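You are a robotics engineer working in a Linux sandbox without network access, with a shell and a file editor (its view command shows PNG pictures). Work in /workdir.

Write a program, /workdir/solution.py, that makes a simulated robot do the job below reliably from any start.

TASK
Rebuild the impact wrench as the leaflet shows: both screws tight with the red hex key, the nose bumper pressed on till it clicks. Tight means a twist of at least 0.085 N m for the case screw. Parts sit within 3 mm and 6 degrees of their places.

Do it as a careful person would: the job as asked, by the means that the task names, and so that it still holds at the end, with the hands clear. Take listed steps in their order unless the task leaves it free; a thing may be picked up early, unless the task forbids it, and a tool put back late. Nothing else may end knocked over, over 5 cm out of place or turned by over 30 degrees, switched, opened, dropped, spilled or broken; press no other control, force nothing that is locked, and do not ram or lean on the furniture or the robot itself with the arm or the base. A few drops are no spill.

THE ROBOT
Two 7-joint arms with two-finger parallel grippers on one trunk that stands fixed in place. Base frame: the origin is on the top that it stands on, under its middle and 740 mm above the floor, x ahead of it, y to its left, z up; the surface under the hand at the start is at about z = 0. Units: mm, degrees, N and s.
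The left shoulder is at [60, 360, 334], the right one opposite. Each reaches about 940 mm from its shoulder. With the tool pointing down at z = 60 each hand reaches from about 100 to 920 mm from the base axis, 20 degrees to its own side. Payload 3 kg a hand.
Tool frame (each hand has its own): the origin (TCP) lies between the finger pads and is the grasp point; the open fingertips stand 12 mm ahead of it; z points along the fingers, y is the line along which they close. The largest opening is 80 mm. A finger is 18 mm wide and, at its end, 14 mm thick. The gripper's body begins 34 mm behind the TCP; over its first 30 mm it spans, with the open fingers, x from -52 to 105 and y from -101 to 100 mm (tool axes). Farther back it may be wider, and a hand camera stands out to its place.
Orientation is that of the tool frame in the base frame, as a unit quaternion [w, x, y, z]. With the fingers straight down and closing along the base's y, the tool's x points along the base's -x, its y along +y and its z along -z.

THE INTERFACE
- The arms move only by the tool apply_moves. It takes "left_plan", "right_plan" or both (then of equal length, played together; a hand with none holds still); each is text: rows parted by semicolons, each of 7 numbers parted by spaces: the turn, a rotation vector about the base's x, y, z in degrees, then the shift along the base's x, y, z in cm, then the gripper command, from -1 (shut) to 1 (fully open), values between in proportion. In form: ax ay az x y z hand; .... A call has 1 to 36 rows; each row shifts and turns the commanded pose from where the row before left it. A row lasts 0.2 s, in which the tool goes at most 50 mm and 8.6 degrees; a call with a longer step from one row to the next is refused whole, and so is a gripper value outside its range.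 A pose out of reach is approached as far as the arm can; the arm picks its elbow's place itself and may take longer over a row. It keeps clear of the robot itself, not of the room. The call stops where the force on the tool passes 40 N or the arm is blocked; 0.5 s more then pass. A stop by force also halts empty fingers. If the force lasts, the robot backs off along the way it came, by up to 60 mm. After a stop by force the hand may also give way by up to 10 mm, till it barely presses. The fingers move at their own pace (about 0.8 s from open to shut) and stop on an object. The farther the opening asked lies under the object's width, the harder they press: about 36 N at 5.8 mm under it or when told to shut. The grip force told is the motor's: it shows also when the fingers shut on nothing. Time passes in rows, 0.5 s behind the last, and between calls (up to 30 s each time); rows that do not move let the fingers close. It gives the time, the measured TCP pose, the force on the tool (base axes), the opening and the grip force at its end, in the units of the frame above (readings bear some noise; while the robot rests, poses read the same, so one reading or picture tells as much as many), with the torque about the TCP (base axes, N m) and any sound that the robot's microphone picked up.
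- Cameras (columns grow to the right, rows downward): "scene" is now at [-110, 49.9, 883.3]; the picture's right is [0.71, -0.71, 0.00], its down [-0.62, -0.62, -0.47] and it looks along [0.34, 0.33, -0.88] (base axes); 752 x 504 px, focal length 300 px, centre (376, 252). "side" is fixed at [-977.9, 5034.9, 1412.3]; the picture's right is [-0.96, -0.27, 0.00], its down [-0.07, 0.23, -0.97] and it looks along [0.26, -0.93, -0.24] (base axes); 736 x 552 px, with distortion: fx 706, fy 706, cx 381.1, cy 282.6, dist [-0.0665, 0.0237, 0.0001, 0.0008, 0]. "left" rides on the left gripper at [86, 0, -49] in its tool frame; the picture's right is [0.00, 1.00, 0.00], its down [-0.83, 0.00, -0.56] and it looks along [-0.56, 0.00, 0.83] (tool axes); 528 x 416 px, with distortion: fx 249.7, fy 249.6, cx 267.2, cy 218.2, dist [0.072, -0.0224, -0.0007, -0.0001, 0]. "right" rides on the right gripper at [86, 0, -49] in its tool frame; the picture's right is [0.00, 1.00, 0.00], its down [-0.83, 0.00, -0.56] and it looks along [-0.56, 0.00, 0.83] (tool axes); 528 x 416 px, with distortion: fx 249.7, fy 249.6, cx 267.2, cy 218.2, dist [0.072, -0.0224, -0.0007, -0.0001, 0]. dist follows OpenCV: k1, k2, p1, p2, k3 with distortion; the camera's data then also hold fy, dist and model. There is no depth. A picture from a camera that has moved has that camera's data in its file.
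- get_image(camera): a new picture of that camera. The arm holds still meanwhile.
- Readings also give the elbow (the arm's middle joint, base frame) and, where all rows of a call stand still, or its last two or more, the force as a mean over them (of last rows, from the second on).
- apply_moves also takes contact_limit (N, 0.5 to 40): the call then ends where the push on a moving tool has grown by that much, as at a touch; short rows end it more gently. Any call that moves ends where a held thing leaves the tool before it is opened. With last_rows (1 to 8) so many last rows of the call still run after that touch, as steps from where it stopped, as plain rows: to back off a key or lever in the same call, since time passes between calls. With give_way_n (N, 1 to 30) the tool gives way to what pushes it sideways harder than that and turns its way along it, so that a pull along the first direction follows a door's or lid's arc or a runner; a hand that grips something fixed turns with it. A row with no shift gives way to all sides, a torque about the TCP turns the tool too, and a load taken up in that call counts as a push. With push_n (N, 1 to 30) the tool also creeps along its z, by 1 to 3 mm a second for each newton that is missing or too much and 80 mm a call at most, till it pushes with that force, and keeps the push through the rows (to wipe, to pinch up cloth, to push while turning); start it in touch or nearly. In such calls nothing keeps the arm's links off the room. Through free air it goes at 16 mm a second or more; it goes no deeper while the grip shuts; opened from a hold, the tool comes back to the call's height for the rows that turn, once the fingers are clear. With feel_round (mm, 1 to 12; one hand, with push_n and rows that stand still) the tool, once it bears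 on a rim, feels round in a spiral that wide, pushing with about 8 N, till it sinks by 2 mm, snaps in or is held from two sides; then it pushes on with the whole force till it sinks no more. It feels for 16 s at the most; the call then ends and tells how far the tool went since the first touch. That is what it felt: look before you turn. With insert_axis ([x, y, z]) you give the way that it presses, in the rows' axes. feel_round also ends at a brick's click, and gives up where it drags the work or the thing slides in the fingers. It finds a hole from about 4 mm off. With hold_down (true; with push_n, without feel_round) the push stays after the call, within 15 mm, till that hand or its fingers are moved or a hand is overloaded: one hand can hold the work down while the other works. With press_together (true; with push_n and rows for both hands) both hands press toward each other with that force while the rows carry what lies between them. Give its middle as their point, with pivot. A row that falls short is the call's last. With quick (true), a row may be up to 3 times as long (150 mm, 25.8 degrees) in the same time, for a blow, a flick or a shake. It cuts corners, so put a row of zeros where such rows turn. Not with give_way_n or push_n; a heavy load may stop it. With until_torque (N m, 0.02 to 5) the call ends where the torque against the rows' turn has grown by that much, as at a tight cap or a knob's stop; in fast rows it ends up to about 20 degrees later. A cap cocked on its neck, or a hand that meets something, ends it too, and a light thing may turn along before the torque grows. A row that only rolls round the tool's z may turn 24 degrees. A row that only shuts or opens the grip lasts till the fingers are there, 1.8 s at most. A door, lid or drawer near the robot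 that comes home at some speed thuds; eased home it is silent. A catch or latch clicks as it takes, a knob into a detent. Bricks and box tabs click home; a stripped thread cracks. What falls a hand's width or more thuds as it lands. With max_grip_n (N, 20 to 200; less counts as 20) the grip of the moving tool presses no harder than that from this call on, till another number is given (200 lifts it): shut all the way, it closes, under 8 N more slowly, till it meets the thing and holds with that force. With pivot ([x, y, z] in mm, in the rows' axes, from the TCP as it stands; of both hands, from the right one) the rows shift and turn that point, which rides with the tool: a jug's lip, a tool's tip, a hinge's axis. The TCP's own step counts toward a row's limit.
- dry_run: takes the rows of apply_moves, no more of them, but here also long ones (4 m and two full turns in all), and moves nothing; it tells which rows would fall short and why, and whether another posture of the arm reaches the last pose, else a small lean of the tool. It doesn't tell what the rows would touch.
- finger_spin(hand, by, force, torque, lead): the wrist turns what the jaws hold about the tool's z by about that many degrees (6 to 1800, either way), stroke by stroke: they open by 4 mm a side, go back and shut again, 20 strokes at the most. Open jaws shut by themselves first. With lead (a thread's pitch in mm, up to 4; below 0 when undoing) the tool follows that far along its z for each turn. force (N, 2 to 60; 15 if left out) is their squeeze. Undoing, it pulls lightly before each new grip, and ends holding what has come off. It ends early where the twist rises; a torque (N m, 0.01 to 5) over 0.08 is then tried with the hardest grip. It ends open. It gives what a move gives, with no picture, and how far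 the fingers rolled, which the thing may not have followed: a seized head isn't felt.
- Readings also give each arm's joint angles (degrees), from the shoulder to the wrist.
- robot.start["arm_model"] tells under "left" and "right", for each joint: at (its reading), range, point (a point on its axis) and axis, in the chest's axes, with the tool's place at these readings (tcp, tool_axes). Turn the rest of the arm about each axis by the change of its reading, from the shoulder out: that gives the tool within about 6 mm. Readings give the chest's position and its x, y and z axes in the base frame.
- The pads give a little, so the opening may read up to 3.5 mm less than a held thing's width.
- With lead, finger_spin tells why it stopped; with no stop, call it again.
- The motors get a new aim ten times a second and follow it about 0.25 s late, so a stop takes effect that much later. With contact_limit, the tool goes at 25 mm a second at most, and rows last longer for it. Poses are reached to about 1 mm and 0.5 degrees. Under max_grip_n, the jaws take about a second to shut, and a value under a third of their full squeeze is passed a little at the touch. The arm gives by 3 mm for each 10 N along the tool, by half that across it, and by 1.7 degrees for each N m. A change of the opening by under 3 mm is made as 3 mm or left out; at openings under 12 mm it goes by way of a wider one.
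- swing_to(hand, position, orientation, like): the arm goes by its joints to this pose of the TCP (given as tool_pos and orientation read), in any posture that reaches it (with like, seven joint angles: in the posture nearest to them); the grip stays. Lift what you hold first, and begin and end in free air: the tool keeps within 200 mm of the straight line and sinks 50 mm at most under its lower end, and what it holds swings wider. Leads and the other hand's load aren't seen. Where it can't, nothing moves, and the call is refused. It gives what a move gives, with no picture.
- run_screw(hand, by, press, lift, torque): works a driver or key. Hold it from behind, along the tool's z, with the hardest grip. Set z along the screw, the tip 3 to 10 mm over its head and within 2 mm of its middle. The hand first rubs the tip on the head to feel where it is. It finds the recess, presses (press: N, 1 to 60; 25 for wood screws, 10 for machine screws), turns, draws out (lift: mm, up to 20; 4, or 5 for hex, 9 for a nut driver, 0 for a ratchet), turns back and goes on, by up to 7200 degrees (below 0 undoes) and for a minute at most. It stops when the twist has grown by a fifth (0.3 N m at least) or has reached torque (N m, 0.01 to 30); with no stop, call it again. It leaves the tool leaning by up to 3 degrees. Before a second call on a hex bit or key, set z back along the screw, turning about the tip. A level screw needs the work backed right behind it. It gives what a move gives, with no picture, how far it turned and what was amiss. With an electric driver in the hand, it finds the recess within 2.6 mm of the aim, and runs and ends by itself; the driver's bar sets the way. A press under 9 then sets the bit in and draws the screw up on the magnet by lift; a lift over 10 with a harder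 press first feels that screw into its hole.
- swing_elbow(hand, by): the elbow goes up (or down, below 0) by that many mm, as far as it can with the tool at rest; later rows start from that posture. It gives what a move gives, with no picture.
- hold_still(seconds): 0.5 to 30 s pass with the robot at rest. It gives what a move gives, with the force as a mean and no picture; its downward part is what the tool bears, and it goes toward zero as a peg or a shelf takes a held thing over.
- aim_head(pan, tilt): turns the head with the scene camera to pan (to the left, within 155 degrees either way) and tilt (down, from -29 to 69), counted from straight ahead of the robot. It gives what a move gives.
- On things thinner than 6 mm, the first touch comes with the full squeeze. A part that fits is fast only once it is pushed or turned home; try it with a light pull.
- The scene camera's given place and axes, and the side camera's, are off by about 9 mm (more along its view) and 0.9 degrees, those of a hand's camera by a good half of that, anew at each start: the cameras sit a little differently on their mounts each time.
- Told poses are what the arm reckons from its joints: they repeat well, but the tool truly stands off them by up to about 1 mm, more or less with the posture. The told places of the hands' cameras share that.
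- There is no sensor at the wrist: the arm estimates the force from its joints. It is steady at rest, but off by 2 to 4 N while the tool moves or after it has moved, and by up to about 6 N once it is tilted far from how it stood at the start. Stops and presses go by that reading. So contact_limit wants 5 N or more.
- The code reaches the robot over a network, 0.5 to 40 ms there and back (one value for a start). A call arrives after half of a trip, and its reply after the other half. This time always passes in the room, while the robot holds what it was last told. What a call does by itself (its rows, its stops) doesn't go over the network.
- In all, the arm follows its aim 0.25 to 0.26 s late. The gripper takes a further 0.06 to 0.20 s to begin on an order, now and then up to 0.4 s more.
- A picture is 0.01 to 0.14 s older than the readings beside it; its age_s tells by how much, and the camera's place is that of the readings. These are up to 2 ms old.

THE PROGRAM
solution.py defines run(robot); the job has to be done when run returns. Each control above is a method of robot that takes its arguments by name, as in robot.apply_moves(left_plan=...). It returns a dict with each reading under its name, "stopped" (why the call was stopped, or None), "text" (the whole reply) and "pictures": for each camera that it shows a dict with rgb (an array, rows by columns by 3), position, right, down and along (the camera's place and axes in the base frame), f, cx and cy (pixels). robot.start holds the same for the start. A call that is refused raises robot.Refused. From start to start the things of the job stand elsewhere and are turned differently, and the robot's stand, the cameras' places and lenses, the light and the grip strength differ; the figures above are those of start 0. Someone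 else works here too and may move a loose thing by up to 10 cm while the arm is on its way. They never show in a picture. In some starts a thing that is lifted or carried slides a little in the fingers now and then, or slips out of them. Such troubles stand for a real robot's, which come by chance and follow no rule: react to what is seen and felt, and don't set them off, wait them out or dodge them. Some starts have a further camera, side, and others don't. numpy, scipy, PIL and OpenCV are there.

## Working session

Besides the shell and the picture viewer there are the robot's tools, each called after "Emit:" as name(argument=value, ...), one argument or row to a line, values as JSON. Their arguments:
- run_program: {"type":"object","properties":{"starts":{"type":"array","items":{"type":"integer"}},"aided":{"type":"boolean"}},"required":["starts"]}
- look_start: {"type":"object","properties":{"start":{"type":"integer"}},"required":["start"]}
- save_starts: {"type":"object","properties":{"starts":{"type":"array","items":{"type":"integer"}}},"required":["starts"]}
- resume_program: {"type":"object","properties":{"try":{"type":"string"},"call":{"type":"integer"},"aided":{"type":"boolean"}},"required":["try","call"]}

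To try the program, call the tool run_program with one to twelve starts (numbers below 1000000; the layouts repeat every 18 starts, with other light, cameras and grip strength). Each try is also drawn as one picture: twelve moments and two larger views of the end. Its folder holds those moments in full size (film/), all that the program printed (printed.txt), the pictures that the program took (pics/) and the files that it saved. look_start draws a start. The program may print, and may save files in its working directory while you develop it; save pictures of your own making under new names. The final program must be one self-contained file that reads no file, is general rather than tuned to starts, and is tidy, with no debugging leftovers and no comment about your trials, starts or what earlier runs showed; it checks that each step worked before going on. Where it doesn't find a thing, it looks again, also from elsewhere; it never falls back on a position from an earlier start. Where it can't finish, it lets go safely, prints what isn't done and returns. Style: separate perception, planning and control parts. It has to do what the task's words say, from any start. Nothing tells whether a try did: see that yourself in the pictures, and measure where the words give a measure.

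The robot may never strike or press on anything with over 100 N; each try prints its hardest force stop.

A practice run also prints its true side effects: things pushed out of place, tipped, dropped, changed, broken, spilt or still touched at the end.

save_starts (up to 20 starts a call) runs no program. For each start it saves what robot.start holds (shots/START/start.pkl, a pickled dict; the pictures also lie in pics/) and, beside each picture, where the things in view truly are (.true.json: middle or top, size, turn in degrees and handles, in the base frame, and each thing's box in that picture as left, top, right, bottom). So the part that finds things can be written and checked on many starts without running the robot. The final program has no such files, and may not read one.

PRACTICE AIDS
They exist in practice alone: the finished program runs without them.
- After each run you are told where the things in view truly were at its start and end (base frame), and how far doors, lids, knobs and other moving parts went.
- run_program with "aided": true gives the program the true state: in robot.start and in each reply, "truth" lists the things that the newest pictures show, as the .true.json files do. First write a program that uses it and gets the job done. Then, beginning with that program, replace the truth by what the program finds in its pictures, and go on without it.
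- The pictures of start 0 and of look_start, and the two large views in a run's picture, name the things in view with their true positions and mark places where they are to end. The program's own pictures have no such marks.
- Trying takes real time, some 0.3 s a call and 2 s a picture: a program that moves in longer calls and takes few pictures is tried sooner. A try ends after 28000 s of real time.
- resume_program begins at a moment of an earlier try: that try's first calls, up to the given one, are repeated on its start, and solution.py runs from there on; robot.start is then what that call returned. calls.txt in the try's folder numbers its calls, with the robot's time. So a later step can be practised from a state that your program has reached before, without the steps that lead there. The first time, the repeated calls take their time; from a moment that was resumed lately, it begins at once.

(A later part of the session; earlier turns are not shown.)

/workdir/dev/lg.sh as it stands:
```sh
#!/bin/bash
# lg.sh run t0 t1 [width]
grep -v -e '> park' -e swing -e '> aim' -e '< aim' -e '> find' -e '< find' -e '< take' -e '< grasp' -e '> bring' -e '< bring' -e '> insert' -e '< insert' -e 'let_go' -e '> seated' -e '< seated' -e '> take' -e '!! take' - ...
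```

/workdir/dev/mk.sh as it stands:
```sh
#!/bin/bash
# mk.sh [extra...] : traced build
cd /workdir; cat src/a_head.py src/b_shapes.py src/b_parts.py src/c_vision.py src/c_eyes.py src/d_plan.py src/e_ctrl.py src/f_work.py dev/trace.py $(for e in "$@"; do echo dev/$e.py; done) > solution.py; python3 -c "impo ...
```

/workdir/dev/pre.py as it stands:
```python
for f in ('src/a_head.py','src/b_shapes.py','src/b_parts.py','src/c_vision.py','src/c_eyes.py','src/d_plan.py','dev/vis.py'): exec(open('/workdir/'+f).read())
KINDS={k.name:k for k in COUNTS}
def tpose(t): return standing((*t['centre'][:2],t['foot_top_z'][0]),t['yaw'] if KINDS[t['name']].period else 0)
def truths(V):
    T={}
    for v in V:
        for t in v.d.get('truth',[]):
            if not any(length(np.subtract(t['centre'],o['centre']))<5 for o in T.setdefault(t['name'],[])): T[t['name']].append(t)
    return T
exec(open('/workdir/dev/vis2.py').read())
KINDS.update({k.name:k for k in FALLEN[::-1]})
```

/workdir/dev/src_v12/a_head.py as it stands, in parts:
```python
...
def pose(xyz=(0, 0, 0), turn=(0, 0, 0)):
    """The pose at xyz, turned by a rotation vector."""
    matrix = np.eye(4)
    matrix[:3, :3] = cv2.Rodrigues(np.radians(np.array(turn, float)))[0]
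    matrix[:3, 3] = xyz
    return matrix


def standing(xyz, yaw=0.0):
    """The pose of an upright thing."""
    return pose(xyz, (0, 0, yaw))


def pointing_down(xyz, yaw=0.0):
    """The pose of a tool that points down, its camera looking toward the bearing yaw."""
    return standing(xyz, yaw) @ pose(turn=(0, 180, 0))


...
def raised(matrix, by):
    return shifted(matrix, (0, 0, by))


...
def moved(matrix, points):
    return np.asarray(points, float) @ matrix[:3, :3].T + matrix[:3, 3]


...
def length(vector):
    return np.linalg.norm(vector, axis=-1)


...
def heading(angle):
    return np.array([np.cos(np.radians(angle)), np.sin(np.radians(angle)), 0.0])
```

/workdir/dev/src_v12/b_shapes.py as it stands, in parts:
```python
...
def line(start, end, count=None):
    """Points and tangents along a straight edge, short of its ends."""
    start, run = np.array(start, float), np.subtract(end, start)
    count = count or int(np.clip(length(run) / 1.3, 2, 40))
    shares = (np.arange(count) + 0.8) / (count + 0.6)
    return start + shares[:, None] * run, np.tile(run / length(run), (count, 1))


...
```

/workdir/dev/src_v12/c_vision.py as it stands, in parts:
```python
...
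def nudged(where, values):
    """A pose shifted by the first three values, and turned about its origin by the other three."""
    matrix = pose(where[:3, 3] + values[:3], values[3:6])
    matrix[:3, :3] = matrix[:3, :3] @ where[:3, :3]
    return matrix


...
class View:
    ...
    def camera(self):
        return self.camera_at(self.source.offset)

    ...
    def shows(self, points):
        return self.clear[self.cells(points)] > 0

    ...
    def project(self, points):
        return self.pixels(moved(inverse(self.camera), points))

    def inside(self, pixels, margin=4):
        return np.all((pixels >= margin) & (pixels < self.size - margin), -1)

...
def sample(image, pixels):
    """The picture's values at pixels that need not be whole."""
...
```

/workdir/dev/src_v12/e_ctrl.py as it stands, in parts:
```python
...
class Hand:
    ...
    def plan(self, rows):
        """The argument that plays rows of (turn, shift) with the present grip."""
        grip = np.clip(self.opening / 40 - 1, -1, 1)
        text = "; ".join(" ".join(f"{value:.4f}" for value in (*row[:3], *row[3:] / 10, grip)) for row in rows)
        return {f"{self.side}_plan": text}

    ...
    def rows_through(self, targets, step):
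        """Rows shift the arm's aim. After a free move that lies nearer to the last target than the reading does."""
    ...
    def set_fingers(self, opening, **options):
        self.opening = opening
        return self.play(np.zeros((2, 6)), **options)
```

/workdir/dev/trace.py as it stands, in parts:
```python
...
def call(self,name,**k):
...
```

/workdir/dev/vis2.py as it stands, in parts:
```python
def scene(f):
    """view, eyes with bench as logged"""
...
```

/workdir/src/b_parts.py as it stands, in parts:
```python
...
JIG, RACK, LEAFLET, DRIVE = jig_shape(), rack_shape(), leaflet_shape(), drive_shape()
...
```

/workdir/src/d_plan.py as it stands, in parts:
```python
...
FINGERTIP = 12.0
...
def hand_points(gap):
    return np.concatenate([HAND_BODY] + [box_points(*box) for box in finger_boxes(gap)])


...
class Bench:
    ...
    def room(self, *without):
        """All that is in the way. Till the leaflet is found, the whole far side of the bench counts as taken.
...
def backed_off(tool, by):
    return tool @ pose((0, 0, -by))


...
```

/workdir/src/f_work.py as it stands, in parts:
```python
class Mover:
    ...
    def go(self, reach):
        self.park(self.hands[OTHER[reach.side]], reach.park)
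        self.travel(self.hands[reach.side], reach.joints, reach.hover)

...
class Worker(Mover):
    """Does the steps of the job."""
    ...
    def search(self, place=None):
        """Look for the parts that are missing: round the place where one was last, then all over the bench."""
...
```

```bash
cd /workdir && grep -n "STOCK\|LEADS\|> fit\|> search\|< search\|seated" runs/055_start144/log.txt | awk -F: '$1<670' | cut -c1-170; bash dev/lg.sh 056_start144 0 670 170 | head -50
```

```text
47:  76.5    STOCK + gear<366.4 388.5 -0.0 y0.0 t0.0> 
48:  76.5    STOCK + gear<233.2 452.2 -0.0 y0.0 t0.0> 
49:  76.5    STOCK + gear<138.3 166.0 -0.0 y0.0 t0.0> 
50:  76.5    STOCK + washer<288.3 25.0 12.0 y0.0 t0.0> 
51:  76.5    STOCK + spring<354.0 244.7 -0.0 y0.0 t0.0> 
52:  76.5    STOCK + seat<289.7 497.0 -0.0 y0.0 t0.0> 
53:  76.5    STOCK + spindle<429.8 507.6 -0.0 y0.0 t0.0> 
54:  76.5    STOCK + case<380.1 14.3 -0.0 y-49.4 t0.0> 
55:  76.5    STOCK + hammer<268.4 278.1 -0.0 y-70.3 t0.0> 
56:  76.5    STOCK + bumper<325.8 -99.4 0.0 y-0.0 t0.0> 
57:  76.5    STOCK + key<225.1 -159.0 4.0 y-0.6 t0.0> 
58:  76.5    STOCK + anvil<138.8 466.7 -0.0 y94.6 t0.0> 
59:  76.5    STOCK + screw<223.9 -84.6 4.0 y-0.0 t0.0> 
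60:  76.5    STOCK + screw<224.2 -34.7 4.0 y-0.0 t0.0> 
61:  76.5    > search
62:  76.5  > fit planet gear seat<13.5 0.0 0.0 y-0.0 t0.0>
111: 125.3    > seated right planet gear <298.7 150.2 70.0 y-135.3 t0.0>
113: 125.3    < seated <297.4 149.6 70.0 y-135.3 t0.0>
114: 125.3  > fit planet gear seat<-6.7 11.7 0.0 y-0.0 t0.0>
125: 159.8          STOCK + gear<322.9 350.7 -0.0 y0.0 t0.0> 
132: 162.8  > search <367.6 387.9 -0.0 y0.0 t0.0>
133: 162.8  > fit planet gear seat<-6.7 11.7 0.0 y-0.0 t0.0>
177: 192.1    > seated right planet gear <277.9 162.1 70.0 y60.2 t0.0>
179: 192.1    < seated <277.2 162.2 70.0 y60.2 t0.0>
180: 192.1  > fit planet gear seat<-6.8 -11.7 0.0 y-0.0 t0.0>
237: 257.2    > seated left planet gear <278.0 139.5 70.0 y-164.9 t0.0>
239: 257.2    < seated <278.5 139.0 70.0 y-164.9 t0.0>
240: 257.2  > fit ring gear spindle seat<0.0 0.0 0.0 y-0.0 t0.0>
283: 285.1    > seated left ring gear spindle <284.2 150.9 70.0 y-120.3 t0.0>
285: 285.1    < seated <283.4 151.0 70.0 y-120.3 t0.0>
286: 285.1  > fit spring seat seat<0.0 0.0 16.7 y-0.0 t0.0>
330: 333.8    > seated left spring seat <284.4 150.5 86.7 y-59.3 t0.0>
332: 333.8    < seated <283.9 150.5 86.7 y-59.3 t0.0>
333: 333.8  > fit hammer spring seat<0.0 0.0 20.0 y-0.0 t0.0>
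381: 375.6    > seated right hammer spring <283.7 150.7 90.0 y-119.8 t0.0>
383: 375.6    < seated <283.2 150.9 90.0 y-119.8 t0.0>
384: 375.6  > fit striking hammer seat<0.0 0.0 41.0 y90.0 t0.0>
429: 404.6    > seated right striking hammer <285.0 150.9 111.0 y-90.1 t0.0>
431: 404.6    < seated <284.2 150.4 111.0 y-89.7 t0.0>
432: 404.6  > fit square drive anvil seat<0.0 0.0 20.0 y-0.0 t0.0>
489: 453.8    > seated left square drive anvil <284.7 152.4 131.0 y-91.4 t0.0>
491: 453.8    < seated <284.2 151.3 131.0 y-90.8 t0.0>
492: 453.8  > fit thrust washer seat<0.0 0.0 11.0 y-0.0 t0.0>
585: 518.0    > seated right thrust washer <284.6 150.5 138.5 y28.7 t0.0>
587: 518.0    < seated <284.5 150.9 138.5 y28.7 t0.0>
588: 518.0  > fit hammer case seat<0.0 0.0 0.0 y90.0 t0.0>
618: 543.1  > search <359.5 243.2 296.8 y-171.2 t0.2>
621: 549.0    STOCK + case<369.7 263.6 -0.0 y-51.9 t0.0> 
622: 549.0  > fit hammer case seat<0.0 0.0 0.0 y90.0 t0.0>
666: 584.4    > seated left hammer case <284.4 150.8 70.0 y-89.9 t0.0>
668: 584.4    < seated <283.3 150.8 70.0 y-89.7 t0.0>
669: 584.4  > fit case screw seat<41.0 0.0 5.5 y-0.0 t0.0>
0 > fit_screw seat<41 0 5.5 y0 t0>
0 > true_case
621 #6 r <284.4 150.9 204.7 y-179.9 t0.1> F [-2 -1.8 2.3] gap 35 
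621 > follow right case<283.3 150.8 70 y-89.7 t0>
621 M hammer case m0.76 [-0.3 -1.9 0.1 0 0 33.3] 
621 < follow True
623 #8 r <284.4 150.9 204.7 y-179.9 t0.1> F [-2 -1.8 2.3] gap 51.8 
625 #9 r <283.4 148.8 162.9 y-179.9 t0.1> F [-3 -1 2.] gap 51.8 {cl: 8} 
627 #10 r <282.3 148.5 162.8 y-179.4 t0.3> F [-3.3 -0.8 1.7] gap 31.6 
628 #11 r <285 151.3 162.7 y146.9 t0.3> F [1.9 -0.9 1 ] gap 31.9 
629 #12 r <284 150.9 162.6 y146.9 t0.3> F [-2 -2.4 1.1] gap 51.8 
630 #13 r <283.9 150.5 182.7 y146.9 t0.3> F [-3 -2 1.8] gap 51.8 
634 #15 r <284 151 210.4 y90.1 t0.1> F [-2.5 -1.6 0.6] gap 34.7 
634 > follow right case<283 148.9 70 y-56.4 t0>
634 M hammer case m0.70 [4.4 0.5 -0.2 0 0 -23.8] 
634 < follow True
635 #17 r <284 151 210.4 y90.1 t0.1> F [-2.5 -1.6 0.7] gap 51.8 
639 #18 r <288.2 148.7 161.5 y90.1 t0.1> F [-3.1 -2.2 2.1] gap 51.8 {cl: 8} 
640 #19 r <288.1 148.8 161.6 y90.6 t0.2> F [-3.8 -2.7 2.1] gap 31.6 
641 #20 r <285.8 149.8 161.8 y80.6 t0.4> F [0.5 -1 2.6] gap 31.6 
642 #21 r <284.5 150.6 161.7 y80.6 t0.3> F [-1.9 -2 1.4] gap 51.5 
643 #22 r <284.5 149.9 181.7 y80.8 t0.3> F [-1.8 -2.6 -0.2] gap 51.5 
645 #24 r <284.2 151 200 y90.3 t0.2> F [-1.8 -2.4 0 ] gap 34.7 
645 > follow right case<287.4 149.4 70 y-80.1 t0>
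645 M hammer case m0.73 [-1.7 0.7 -0.2 0 0 2.4] 
645 < follow True
647 #26 r <284.2 151 200 y90.3 t0.2> F [-1.8 -2.4 0 ] gap 51.5 
649 #27 r <285.7 149.6 161.7 y90.3 t0.3> F [-0.9 -1.7 0.6] gap 51.5 {cl: 8} 
651 #28 r <285.9 149.6 161.8 y90.3 t0.3> F [-0.1 -1.6 0.7] gap 31.6 
652 #29 r <286.5 149.6 161.9 y78.4 t0.4> F [3.1 -1.7 -0.9] gap 31.6 
653 #30 r <286.4 149.7 161.9 y78.4 t0.4> F [-2.5 -1.4 -0.9] gap 51.5 
654 #31 r <284.4 149.7 182.3 y77.9 t0.5> F [-1.4 0 1.1] gap 51.5 
657 #33 r <284.2 150.3 220.1 y90.2 t0.2> F [-0.3 -2.1 0.1] gap 34.7 
657 > follow right case<285.7 150.1 70 y-77.7 t0>
657 M hammer case m0.70 [0.6 0.3 -0.1 0 0 -0.8] 
657 < follow True
658 #35 r <284.2 150.3 220.1 y90.2 t0.2> F [-0.3 -2.1 0.1] gap 51.5 
662 #36 r <286.8 150.4 161.9 y90.2 t0.2> F [-2.2 -0.3 0.2] gap 51.5 {cl: 8} 
663 #37 r <286.8 150.4 162 y90.2 t0.2> F [-2 0 0.2] gap 31.6 
664 #38 r <285.6 150.8 162.6 y79.4 t0.5> F [4.4 -1.1 1.1] gap 31.6 
666 #39 r <285.6 150.8 162.5 y79.6 t0.4> F [-1.2 -1.7 1 ] gap 51.5 
667 #40 r <284.5 150.9 182.4 y79.6 t0.5> F [-1.1 -1.7 0.4] gap 51.5 
667 !! true_case Trouble('the case is not seen to stand over its holes')
667 > fit_screw seat<41 0 5.5 y0 t0>
667 > true_case
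669 #42 r <284.5 150.8 204.5 y90.2 t0.3> F [-2.5 -2.7 0.5] gap 34.7 
669 > follow right case<286.3 150.3 70 y-78.5 t0>
669 M hammer case m0.71 [-0.4 0.6 -0.1 0 0 0.7] 
669 < follow True
```

View /workdir/runs/056_start144/film.png

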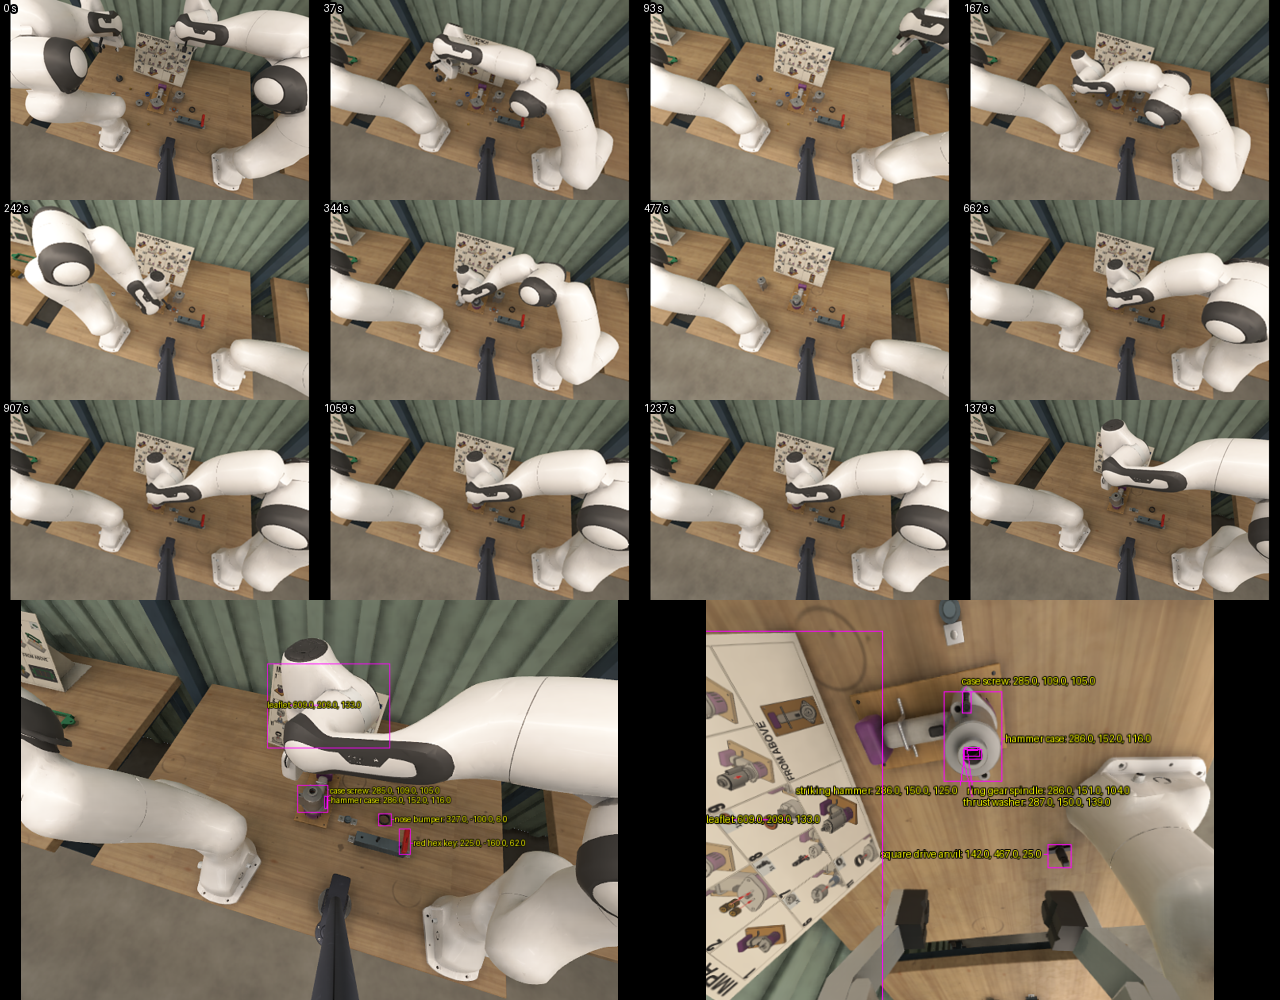

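```bash
cd /workdir && cat > dev/t63.py <<'E'
exec(open('/workdir/dev/pre.py').read())
from PIL import Image, ImageDraw
# top-down remap of bench plane near pedestals
def ortho(v,x0,x1,y0,y1,z=0,s=2):
    xs=np.arange(x1,x0,-1/s); ys=np.arange(y1,y0,-1/s)
    X,Y=np.meshgrid(xs,ys,indexing='ij'); P=np.stack([X,Y,np.full_like(X,z)],-1)
    px=v.project(P); im=sample(v.rgb,px)*v.inside(px,0)[...,None]
    im=Image.fromarray(im.astype(np.uint8)); d=ImageDraw.Draw(im)
    for x in range(int(np.ceil(x0/50))*50,x1,50): d.line([(0,(x1-x)*s),(im.width,(x1-x)*s)],fill=(0,255,255)); d.text((2,(x1-x)*s),str(x),fill=(255,255,0))
    for y in range(int(np.ceil(y0/50))*50,y1,50): d.line([((y1-y)*s,0),((y1-y)*s,im.height)],fill=(0,255,255)); d.text(((y1-y)*s+2,2),str(y),fill=(255,255,0))
    for r,c in((72,(255,0,0)),(91,(255,0,255))):
        for cy in(360,-360): d.ellipse([(y1-cy-r)*s,(x1-60-r)*s,(y1-cy+r)*s,(x1-60+r)*s],outline=c)
    return im
ims=[]
for f in sorted(glob.glob('runs/055_start135/02[5-9]*search.pkl')):
    v,E,H=scene(f)
    if v.shows(np.array([[117,273,0.],[60,260,0],[150,360,0]])).all(): print(f,v.camera[:3,3].round()); ims.append(ortho(v,-60,220,190,480))
W=sum(i.width for i in ims[:3]); out=Image.new('RGB',(W,ims[0].height)); x=0
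for i in ims[:3]: out.paste(i,(x,0)); x+=i.width
out.save('/tmp/o.png')
E
python3 dev/t63.py
```

```text
runs/055_start135/0253_search.pkl [163. 278. 330.]
runs/055_start135/0264_search.pkl [400. 399. 341.]
runs/055_start135/0282_search.pkl [179. 151. 330.]
runs/055_start135/0284_search.pkl [281. 400. 330.]
runs/055_start135/0294_search.pkl [401. 399. 341.]
```

View /tmp/o.png

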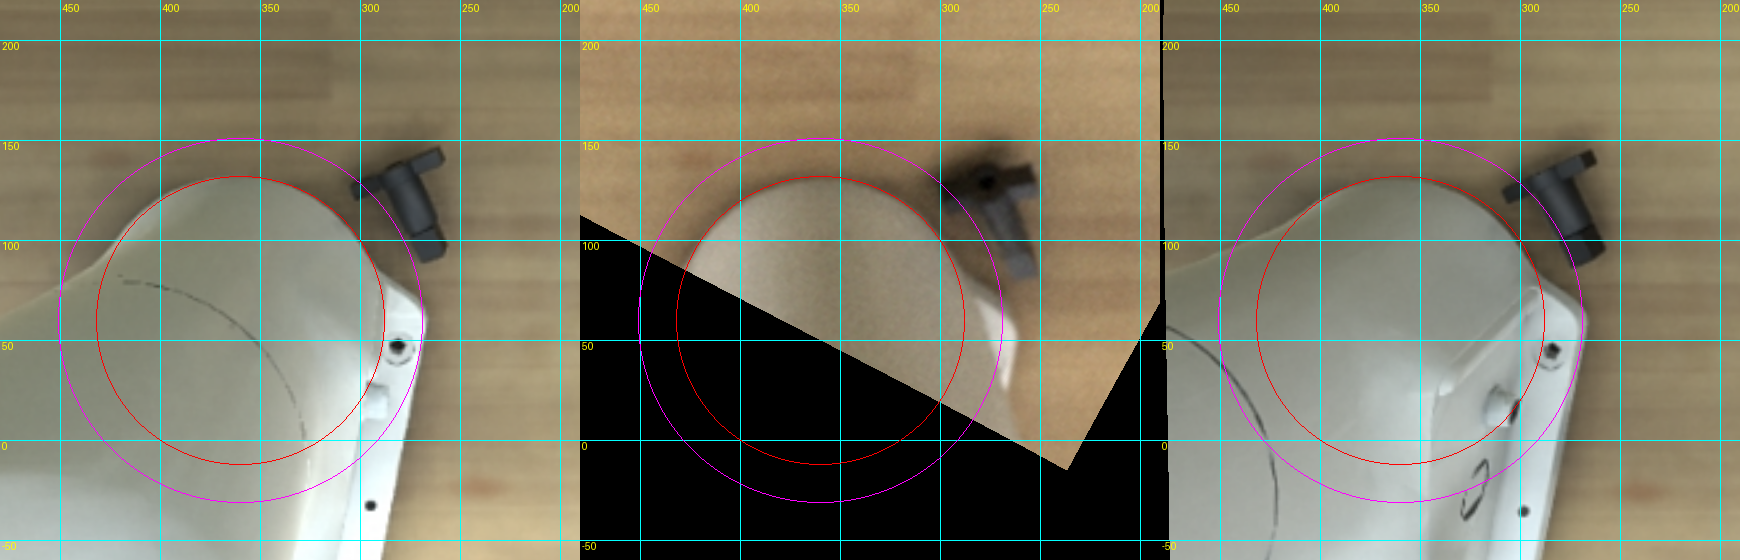

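```bash
cd /workdir && cat > dev/x_probe.py <<'E'

def run(robot):
    w=Worker(robot); w.bench.fixtures[LEAFLET]=standing((600,100,0))
    for side,cy in (('right',360),('left',360)):
        hand=w.hands[side]
        for bearing in (-55,0) if side=='right' else (0,-55):
            for yaw,lean,roll in ((180,0,0),(180,25,0),(180,45,0),(180,60,0),(0,-30,0),(90,0,25)):
                out=[]
                def tool_at(r):
                    tips=pointing_down(np.array([60,cy,14.])+r*heading(bearing),bearing+yaw)@pose(turn=(0,-lean,0))
                    if roll: tips=nudged(tips,np.r_[0,0,0,roll*heading(bearing+90)])
                    return backed_off(tips,FINGERTIP)
                t=tool_at(190)
                reach=w.planner.reach(side,t,[raised(t,170)],w.bench.room())
                if not reach: print(side,bearing,yaw,lean,roll,'no reach'); continue
                try: w.go(reach)
                except Trouble as e: print(side,bearing,yaw,lean,roll,e); continue
                hand.set_fingers(0); last=None
                for r in range(190,60,-5):
                    rows=np.array(hand.rows_through([t,tool_at(r)],40))
                    text=w.link.call('dry_run',**hand.plan(rows))['text']
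                    if 'would fall short' in text: break
                    last=r
                pts=moved(tool_at(last or 190),hand_points(0)); rad=length(pts[:,:2]-(60,cy))
                print(side,bearing,yaw,lean,roll,'last r',last,'min radius by height',[int(rad[(pts[:,2]>=a)&(pts[:,2]<a+30)].min(initial=999)) for a in range(0,150,30)],text[:160].replace('\n',' | '))
E
bash dev/mk.sh x_probe && sync
```

```text
(no output)
```

Emit:
run_program(
  starts=[135],
)

```text
start 135: the program ran to its end; ended at 104 s after 294 calls; force stops 0; side effects: none; picture: runs/057_start135/film.png
truly, at the start (base frame, mm): planet gear middle [403.0, 47.0, 5.0], turned -4.0 degrees; planet gear middle [372.0, 221.0, 5.0], turned -35.0 degrees; planet gear middle [491.0, 53.0, 5.0], turned 37.0 degrees; ring gear spindle middle [149.0, -251.0, 34.0], turned -38.0 degrees; spring seat middle [166.0, 53.0, 6.0], turned 146.0 degrees; hammer spring middle [83.0, 73.0, 11.0], turned -110.0 degrees; striking hammer middle [262.0, 212.0, 13.0], turned -115.0 degrees; square drive anvil middle [158.0, 281.0, 25.0], turned 173.0 degrees; thrust washer middle [290.0, -225.0, 14.0], turned -90.0 degrees; hammer case middle [166.0, -116.0, 46.0], turned -122.0 degrees; case screw middle [225.0, -285.0, 40.0], turned -90.0 degrees; case screw middle [225.0, -335.0, 40.0], turned -90.0 degrees; nose bumper middle [412.0, -257.0, 6.0], turned 42.0 degrees; leaflet middle [663.0, -81.0, 133.0], turned -95.0 degrees; red hex key middle [225.0, -410.0, 62.0], turned 0.0 degrees
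truly, at the end (base frame, mm): planet gear middle [403.0, 47.0, 5.0], turned -4.0 degrees; planet gear middle [491.0, 53.0, 5.0], turned 37.0 degrees; ring gear spindle middle [149.0, -251.0, 34.0], turned -38.0 degrees; spring seat middle [166.0, 53.0, 6.0], turned 146.0 degrees; hammer spring middle [83.0, 73.0, 11.0], turned -110.0 degrees; striking hammer middle [262.0, 212.0, 13.0], turned -115.0 degrees; square drive anvil middle [158.0, 281.0, 25.0], turned 173.0 degrees; thrust washer middle [290.0, -225.0, 14.0], turned -90.0 degrees; hammer case middle [166.0, -116.0, 46.0], turned -122.0 degrees; case screw middle [225.0, -285.0, 40.0], turned -90.0 degrees; case screw middle [225.0, -335.0, 40.0], turned -90.0 degrees; nose bumper middle [412.0, -257.0, 6.0], turned 42.0 degrees
hort by 7.0 mm and 0.0 degrees; no clear posture reaches the last pose from her
right 0 90 0 25 last r 170 min radius by height [157, 154, 123, 97, 108] right hand would fall short: row 6 (row 6: the arm would meet the robot's body; short by 5.0 mm and 0.0 degrees; no clear posture reaches the last pose from her
left 0 180 0 0 no reach
left 0 180 25 0 last r 165 min radius by height [156, 163, 139, 144, 999] left hand would fall short: row 6 (row 6: joint 4, 7 at its end (1 is at the shoulder); short by 7.0 mm and 0.0 degrees; another posture of the arm reaches the 
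left 0 180 45 0 last r 100 min radius by height [93, 106, 100, 107, 999] left hand would fall short: row 8 (row 8: the arm would meet the robot's body; short by 4.0 mm and 0.0 degrees; no clear posture reaches the last pose from here
left 0 180 60 0 last r 85 min radius by height [80, 97, 105, 113, 999] left hand would fall short: row 8 (row 8: the arm would meet the robot's body; short by 8.0 mm and 0.0 degrees; no clear posture reaches the last pose from here
left 0 0 -30 0 last r 160 min radius by height [152, 158, 127, 101, 97] left hand would fall short: row 6 (row 6: joint 4 at its end (1 is at the shoulder); short by 8.0 mm and 0.0 degrees; no clear posture reaches the last pose fro
left 0 90 0 25 last r 170 min radius by height [157, 154, 123, 97, 108] left hand would fall short: row 6 (row 6: the arm would meet the robot's body; short by 5.0 mm and 0.0 degrees; no clear posture reaches the last pose from here
left -55 180 0 0 no reach
left -55 180 25 0 last r 165 min radius by height [156, 163, 139, 144, 999] left hand would fall short: row 6 (row 6: joint 4, 7 at its end (1 is at the shoulder); short by 7.0 mm and 0.0 degrees; another posture of the arm reaches the 
left -55 180 45 0 last r 100 min radius by height [93, 106, 100, 107, 999] left hand would fall short: row 8 (row 8: the arm would meet the robot's body; short by 7.0 mm and 0.0 degrees; no clear posture reaches the last pose from here
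left -55 180 60 0 last r 90 min radius by height [85, 102, 110, 118, 999] left hand would fall short: row 8 (row 8: the arm would meet the robot's body; short by 7.0 mm and 0.0 degrees; no clear posture reaches the last pose from here
left -55 0 -30 0 last r 160 min radius by height [152, 158, 127, 101, 97] left hand would fall short: row 6 (row 6: joint 4 at its end (1 is at the shoulder); short by 7.0 mm and 0.0 degrees; no clear posture reaches the last pose fro
left -55 90 0 25 no reach
```

```bash
cd /workdir && cut -c1-190 runs/057_start135/printed.txt | head -14
```

```text
right -55 180 0 0 last r 155 min radius by height [146, 144, 102, 249, 999] right hand would fall short: row 6 (row 6: the arm would meet the robot's body; short by 6.0 mm and 0.0 degrees; n
right -55 180 25 0 last r 125 min radius by height [116, 123, 99, 104, 999] right hand would fall short: row 7 (row 7: the arm would meet the robot's body; short by 9.0 mm and 0.0 degrees; n
right -55 180 45 0 last r 100 min radius by height [93, 106, 100, 107, 999] right hand would fall short: row 8 (row 8: the arm would meet the robot's body; short by 8.0 mm and 0.0 degrees; n
right -55 180 60 0 last r 90 min radius by height [85, 102, 110, 118, 999] right hand would fall short: row 8 (row 8: the arm would meet the robot's body; short by 9.0 mm and 0.0 degrees; no
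right -55 0 -30 0 last r 160 min radius by height [152, 158, 127, 101, 97] right hand would fall short: row 6 (row 6: the arm would meet the robot's body; short by 4.0 mm and 0.0 degrees; no
right -55 90 0 25 last r 170 min radius by height [157, 154, 123, 97, 108] right hand would fall short: row 6 (row 6: the arm would meet the robot's body; short by 8.0 mm and 0.0 degrees; no
right 0 180 0 0 last r 155 min radius by height [146, 144, 102, 249, 999] right hand would fall short: row 6 (row 6: the arm would meet the robot's body; short by 5.0 mm and 0.0 degrees; no 
right 0 180 25 0 last r 125 min radius by height [116, 123, 99, 104, 999] right hand would fall short: row 7 (row 7: the arm would meet the robot's body; short by 7.0 mm and 0.0 degrees; no 
right 0 180 45 0 no reach
right 0 180 60 0 no reach
right 0 0 -30 0 last r 155 min radius by height [147, 153, 122, 96, 92] right hand would fall short: row 6 (row 6: the arm would meet the robot's body; short by 7.0 mm and 0.0 degrees; no cl
right 0 90 0 25 last r 170 min radius by height [157, 154, 123, 97, 108] right hand would fall short: row 6 (row 6: the arm would meet the robot's body; short by 5.0 mm and 0.0 degrees; no c
left 0 180 0 0 no reach
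left 0 180 25 0 last r 165 min radius by height [156, 163, 139, 144, 999] left hand would fall short: row 6 (row 6: joint 4, 7 at its end (1 is at the shoulder); short by 7.0 mm and 0.0 degr
```

```bash
cd /workdir && sed -n 40,185p src/b_shapes.py; cat dev/sh1.py
```

```text
class Prism:
    """An upright convex prism; its outline runs counterclockwise."""
    outline: np.ndarray
    low: float
    high: float

    def blocks(self, points, rays):
        sides = np.roll(self.outline, -1, 0) - self.outline
        normals = np.c_[sides[:, 1], -sides[:, 0], np.zeros(len(sides))] / length(sides)[:, None]
        limits = np.r_[(normals[:, :2] * self.outline).sum(1), self.high, -self.low] - SKIN
        normals = np.r_[normals, [[0, 0, 1], [0, 0, -1]]]
        rate = rays @ normals.T
        rate[np.abs(rate) < 1e-9] = 1e-9
        cross = (limits - points @ normals.T) / rate
        return np.where(rate < 0, cross, 0).max(1) < np.where(rate > 0, cross, 1).min(1)

    def corners(self):
        return np.concatenate([np.c_[self.outline, np.full(len(self.outline), z)] for z in (self.low, self.high)])

    def column(self, where):
        low, high = self.outline.min(0), self.outline.max(0)
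        x, y, top = moved(where, (*(low + high) / 2, self.high))
        return x, y, yaw_of(where), *(high - low) / 2, 0, top


def rectangle(half_x, half_y, at=(0, 0)):
    return np.array([(1, -1), (1, 1), (-1, 1), (-1, -1)]) * (half_x, half_y) + np.array(at, float)


def circle(radius, z, at=(0, 0), arc=(0, 360), count=None):
    """Points and tangents along a level circle."""
    count = count or int(np.clip(np.radians(arc[1] - arc[0]) * radius / 1.2, 6, 90))
    angles = np.radians(arc[0] + (np.arange(count) + 0.5) / count * (arc[1] - arc[0]))
    c, s, o = np.cos(angles), np.sin(angles), np.zeros(count)
    return np.c_[at[0] + radius * c, at[1] + radius * s, o + z], np.c_[-s, c, o]


def line(start, end, count=None):
    """Points and tangents along a straight edge, short of its ends."""
    start, run = np.array(start, float), np.subtract(end, start)
    count = count or int(np.clip(length(run) / 1.3, 2, 40))
    shares = (np.arange(count) + 0.8) / (count + 0.6)
    return start + shares[:, None] * run, np.tile(run / length(run), (count, 1))


def border(outline, z):
    return [line((*a, z), (*b, z)) for a, b in zip(outline, np.roll(outline, -1, 0))]


def uprights(outline, low, high):
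    return [line((*corner, low), (*corner, high)) for corner in outline]


@dataclass(frozen=True)
class Paint:
    """A range of colours: redness, yellowness and lightness, as logarithms against the wood of the bench."""
    low: tuple
    high: tuple

    def likeness(self, colours):
        beyond = np.maximum(np.maximum(self.low - colours, colours - self.high), 0) / (0.04, 0.05, 0.18)
        return np.exp(-(beyond ** 2).sum(-1))


@dataclass
class Patch:
    """Points of a shape that show in a paint, and points round them that do not."""
    paint: Paint
    inside: np.ndarray
    outside: np.ndarray


def rings(*circles, count=8):
    """Points on level circles (radius, z)."""
    return np.concatenate([circle(radius, z, count=count)[0] for radius, z in circles])


def lattice(xs, ys, zs):
    return np.stack(np.meshgrid(xs, ys, zs, indexing="ij"), -1).reshape(-1, 3).astype(float)


class Shape:
    """Solids that hide things, edges and flanks of tubes that show in a picture, and patches of colour.

    The colours are tried at each of the yaws, and then the edges at each of the turns from the best yaw.
    """

    def __init__(self, solids, edges=(), flanks=(), patches=(), yaws=(0,), turns=(0,)):
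        self.solids, self.curves, self.flanks = list(solids), list(edges), list(flanks)
        self.patches, self.yaws, self.turns = patches, yaws, turns
        self.corners = np.concatenate([solid.corners() for solid in self.solids])
        self.reach = length(self.corners[:, :2]).max()
        self.step = np.clip(self.reach / 8, 3, 7)
        self.looks = [self]

    def columns(self, where):
        """Upright columns that cover the shape at this pose."""
        if tilt_of(where) < 10:
            return [solid.column(where) for solid in self.solids]
        corners = moved(where, self.corners)
        middle = corners[:, :2].mean(0)
        return [(*middle, 0, 0, 0, length(corners[:, :2] - middle).max(), corners[:, 2].max())]

    def hides(self, points, eye):
        hidden = np.zeros(len(points), bool)
        for solid in self.solids:
            hidden |= solid.blocks(points, eye - points)
        return hidden

    def edges(self, eye):
        """The points and tangents of the edges that can be seen from the eye."""
        curves = list(self.curves)
        for tube in self.flanks:
            toward = eye[:2] - tube.at
            spread = np.degrees(np.arccos(min(1.0, tube.radius / max(length(toward), 1e-6))))
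            for side in (spread, -spread):
                foot = tube.at + tube.radius * heading(np.degrees(np.arctan2(toward[1], toward[0])) + side)[:2]
                curves.append(line((*foot, tube.low), (*foot, tube.high)))
        points, tangents = (np.concatenate(column) for column in zip(*curves))
        seen = ~self.hides(points, eye)
        return points[seen], tangents[seen]


class Fallen(Shape):
    """A shape that has tipped over toward x and rests on the bench. Its frame is under a point of the upright shape.

    If it can rock about its own axis, it has further looks for that.
    """

    def __init__(self, whole, tilt, roll, point, yaws=range(0, 360, 4), turns=(-4, -2, 0, 2, 4), rocks=()):
        attitude = pose(turn=(0, tilt, 0)) @ standing((0, 0, 0), roll) @ pose(np.negative(point))
        self.whole, self.rest = whole, raised(attitude, -moved(attitude, whole.corners)[:, 2].min())
        laid = partial(moved, self.rest)
        bounds = [(laid(solid.corners()).min(0), laid(solid.corners()).max(0)) for solid in whole.solids]
        boxes = [Prism(rectangle(*(high - low)[:2] / 2, (low + high)[:2] / 2), low[2], high[2]) for low, high in bounds]
        patches = [Patch(patch.paint, laid(patch.inside), laid(patch.outside)) for patch in whole.patches]
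        super().__init__(boxes, whole.curves, [], patches, yaws, turns)
        self.step = np.clip(max(box.high for box in boxes) / 10, 3, 7)
        self.looks += [Fallen(whole, tilt, roll + rock, point) for rock in rocks]

    def hides(self, points, eye):
        return self.whole.hides(moved(inverse(self.rest), points), moved(inverse(self.rest), eye))

    def edges(self, eye):
        points, tangents = self.whole.edges(moved(inverse(self.rest), eye))
        return moved(self.rest, points), tangents @ self.rest[:3, :3].T
exec(open('/workdir/dev/pre.py').read())
from multiprocessing import Pool
def one(a):
    ki,seed=a; rng=np.random.default_rng(seed); kind=(FALLEN+list(COUNTS))[ki]
    f=sorted(glob.glob('/workdir/runs/052_start%d/*_find_%s.pkl'%(rng.choice([125,126,127,129]),{'key':'key','screw':'screw'}.get(kind.name.split()[-1],kind.name.split()[-1]))))[0]
    Pl,Bn,v,H=planner_at(f)
    own=Bn.loose(kind.part)
    if own: Bn.things.remove(own[0])
    seat=Bn.resolve(SCREW_HEADS[0] if kind.part is KEY else NOSE if kind.part is BUMPER else [s for k,s in ASSEMBLY if k is kind.part][-1])
    room=Room([*Bn.room().columns,*[(60,y,0,0,0,80,141) for y in (360,-360)],(0,0,0,0,0,45,100)])
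    while True:
        th=Thing(kind,standing((rng.uniform(60,560),rng.uniform(-480,560),0),rng.uniform(0,360)))
        pts=np.concatenate([box_points(s.corners().min(0),s.corners().max(0),5) for s in kind.shape.solids]) if kind.fallen else kind.shape.corners
        if 0<room.distance(moved(th.pose,pts)).min(): break
    Bn.things.append(th); p0=th.pose[:2,3].round(); y0=round(yaw_of(th.pose)); hist=''
    for k in range(4):
        if Pl.taking(th,seat): return kind.name,hist+'T',p0,y0
        if Pl.taking(th): return kind.name,hist+'m',p0,y0
        if Pl.blocker(th,[]): return kind.name,hist+'b',p0,y0
        for sh in Pl.shoves(th):
            if Pl.shoving(th,sh): th.pose=shifted(th.pose,sh*(1-14/length(sh))); hist+='s'; break
        else: return kind.name,hist+'FAIL',p0,y0
    return kind.name,hist+'LOOP',p0,y0
import collections
ALL=FALLEN+list(COUNTS)
with Pool(os.cpu_count()) as p:
  for ki in map(int,sys.argv[2:]):
    t=time.time(); R=p.map(one,[(ki,s) for s in range(int(sys.argv[1]))])
    print(ki,R[0][0],dict(collections.Counter(r[1] for r in R)),'%.0fs'%(time.time()-t)); print('    ',[(r[1],*map(int,r[2]),r[3]) for r in R if r[1][-1] in 'LP'][:14],flush=True)
```

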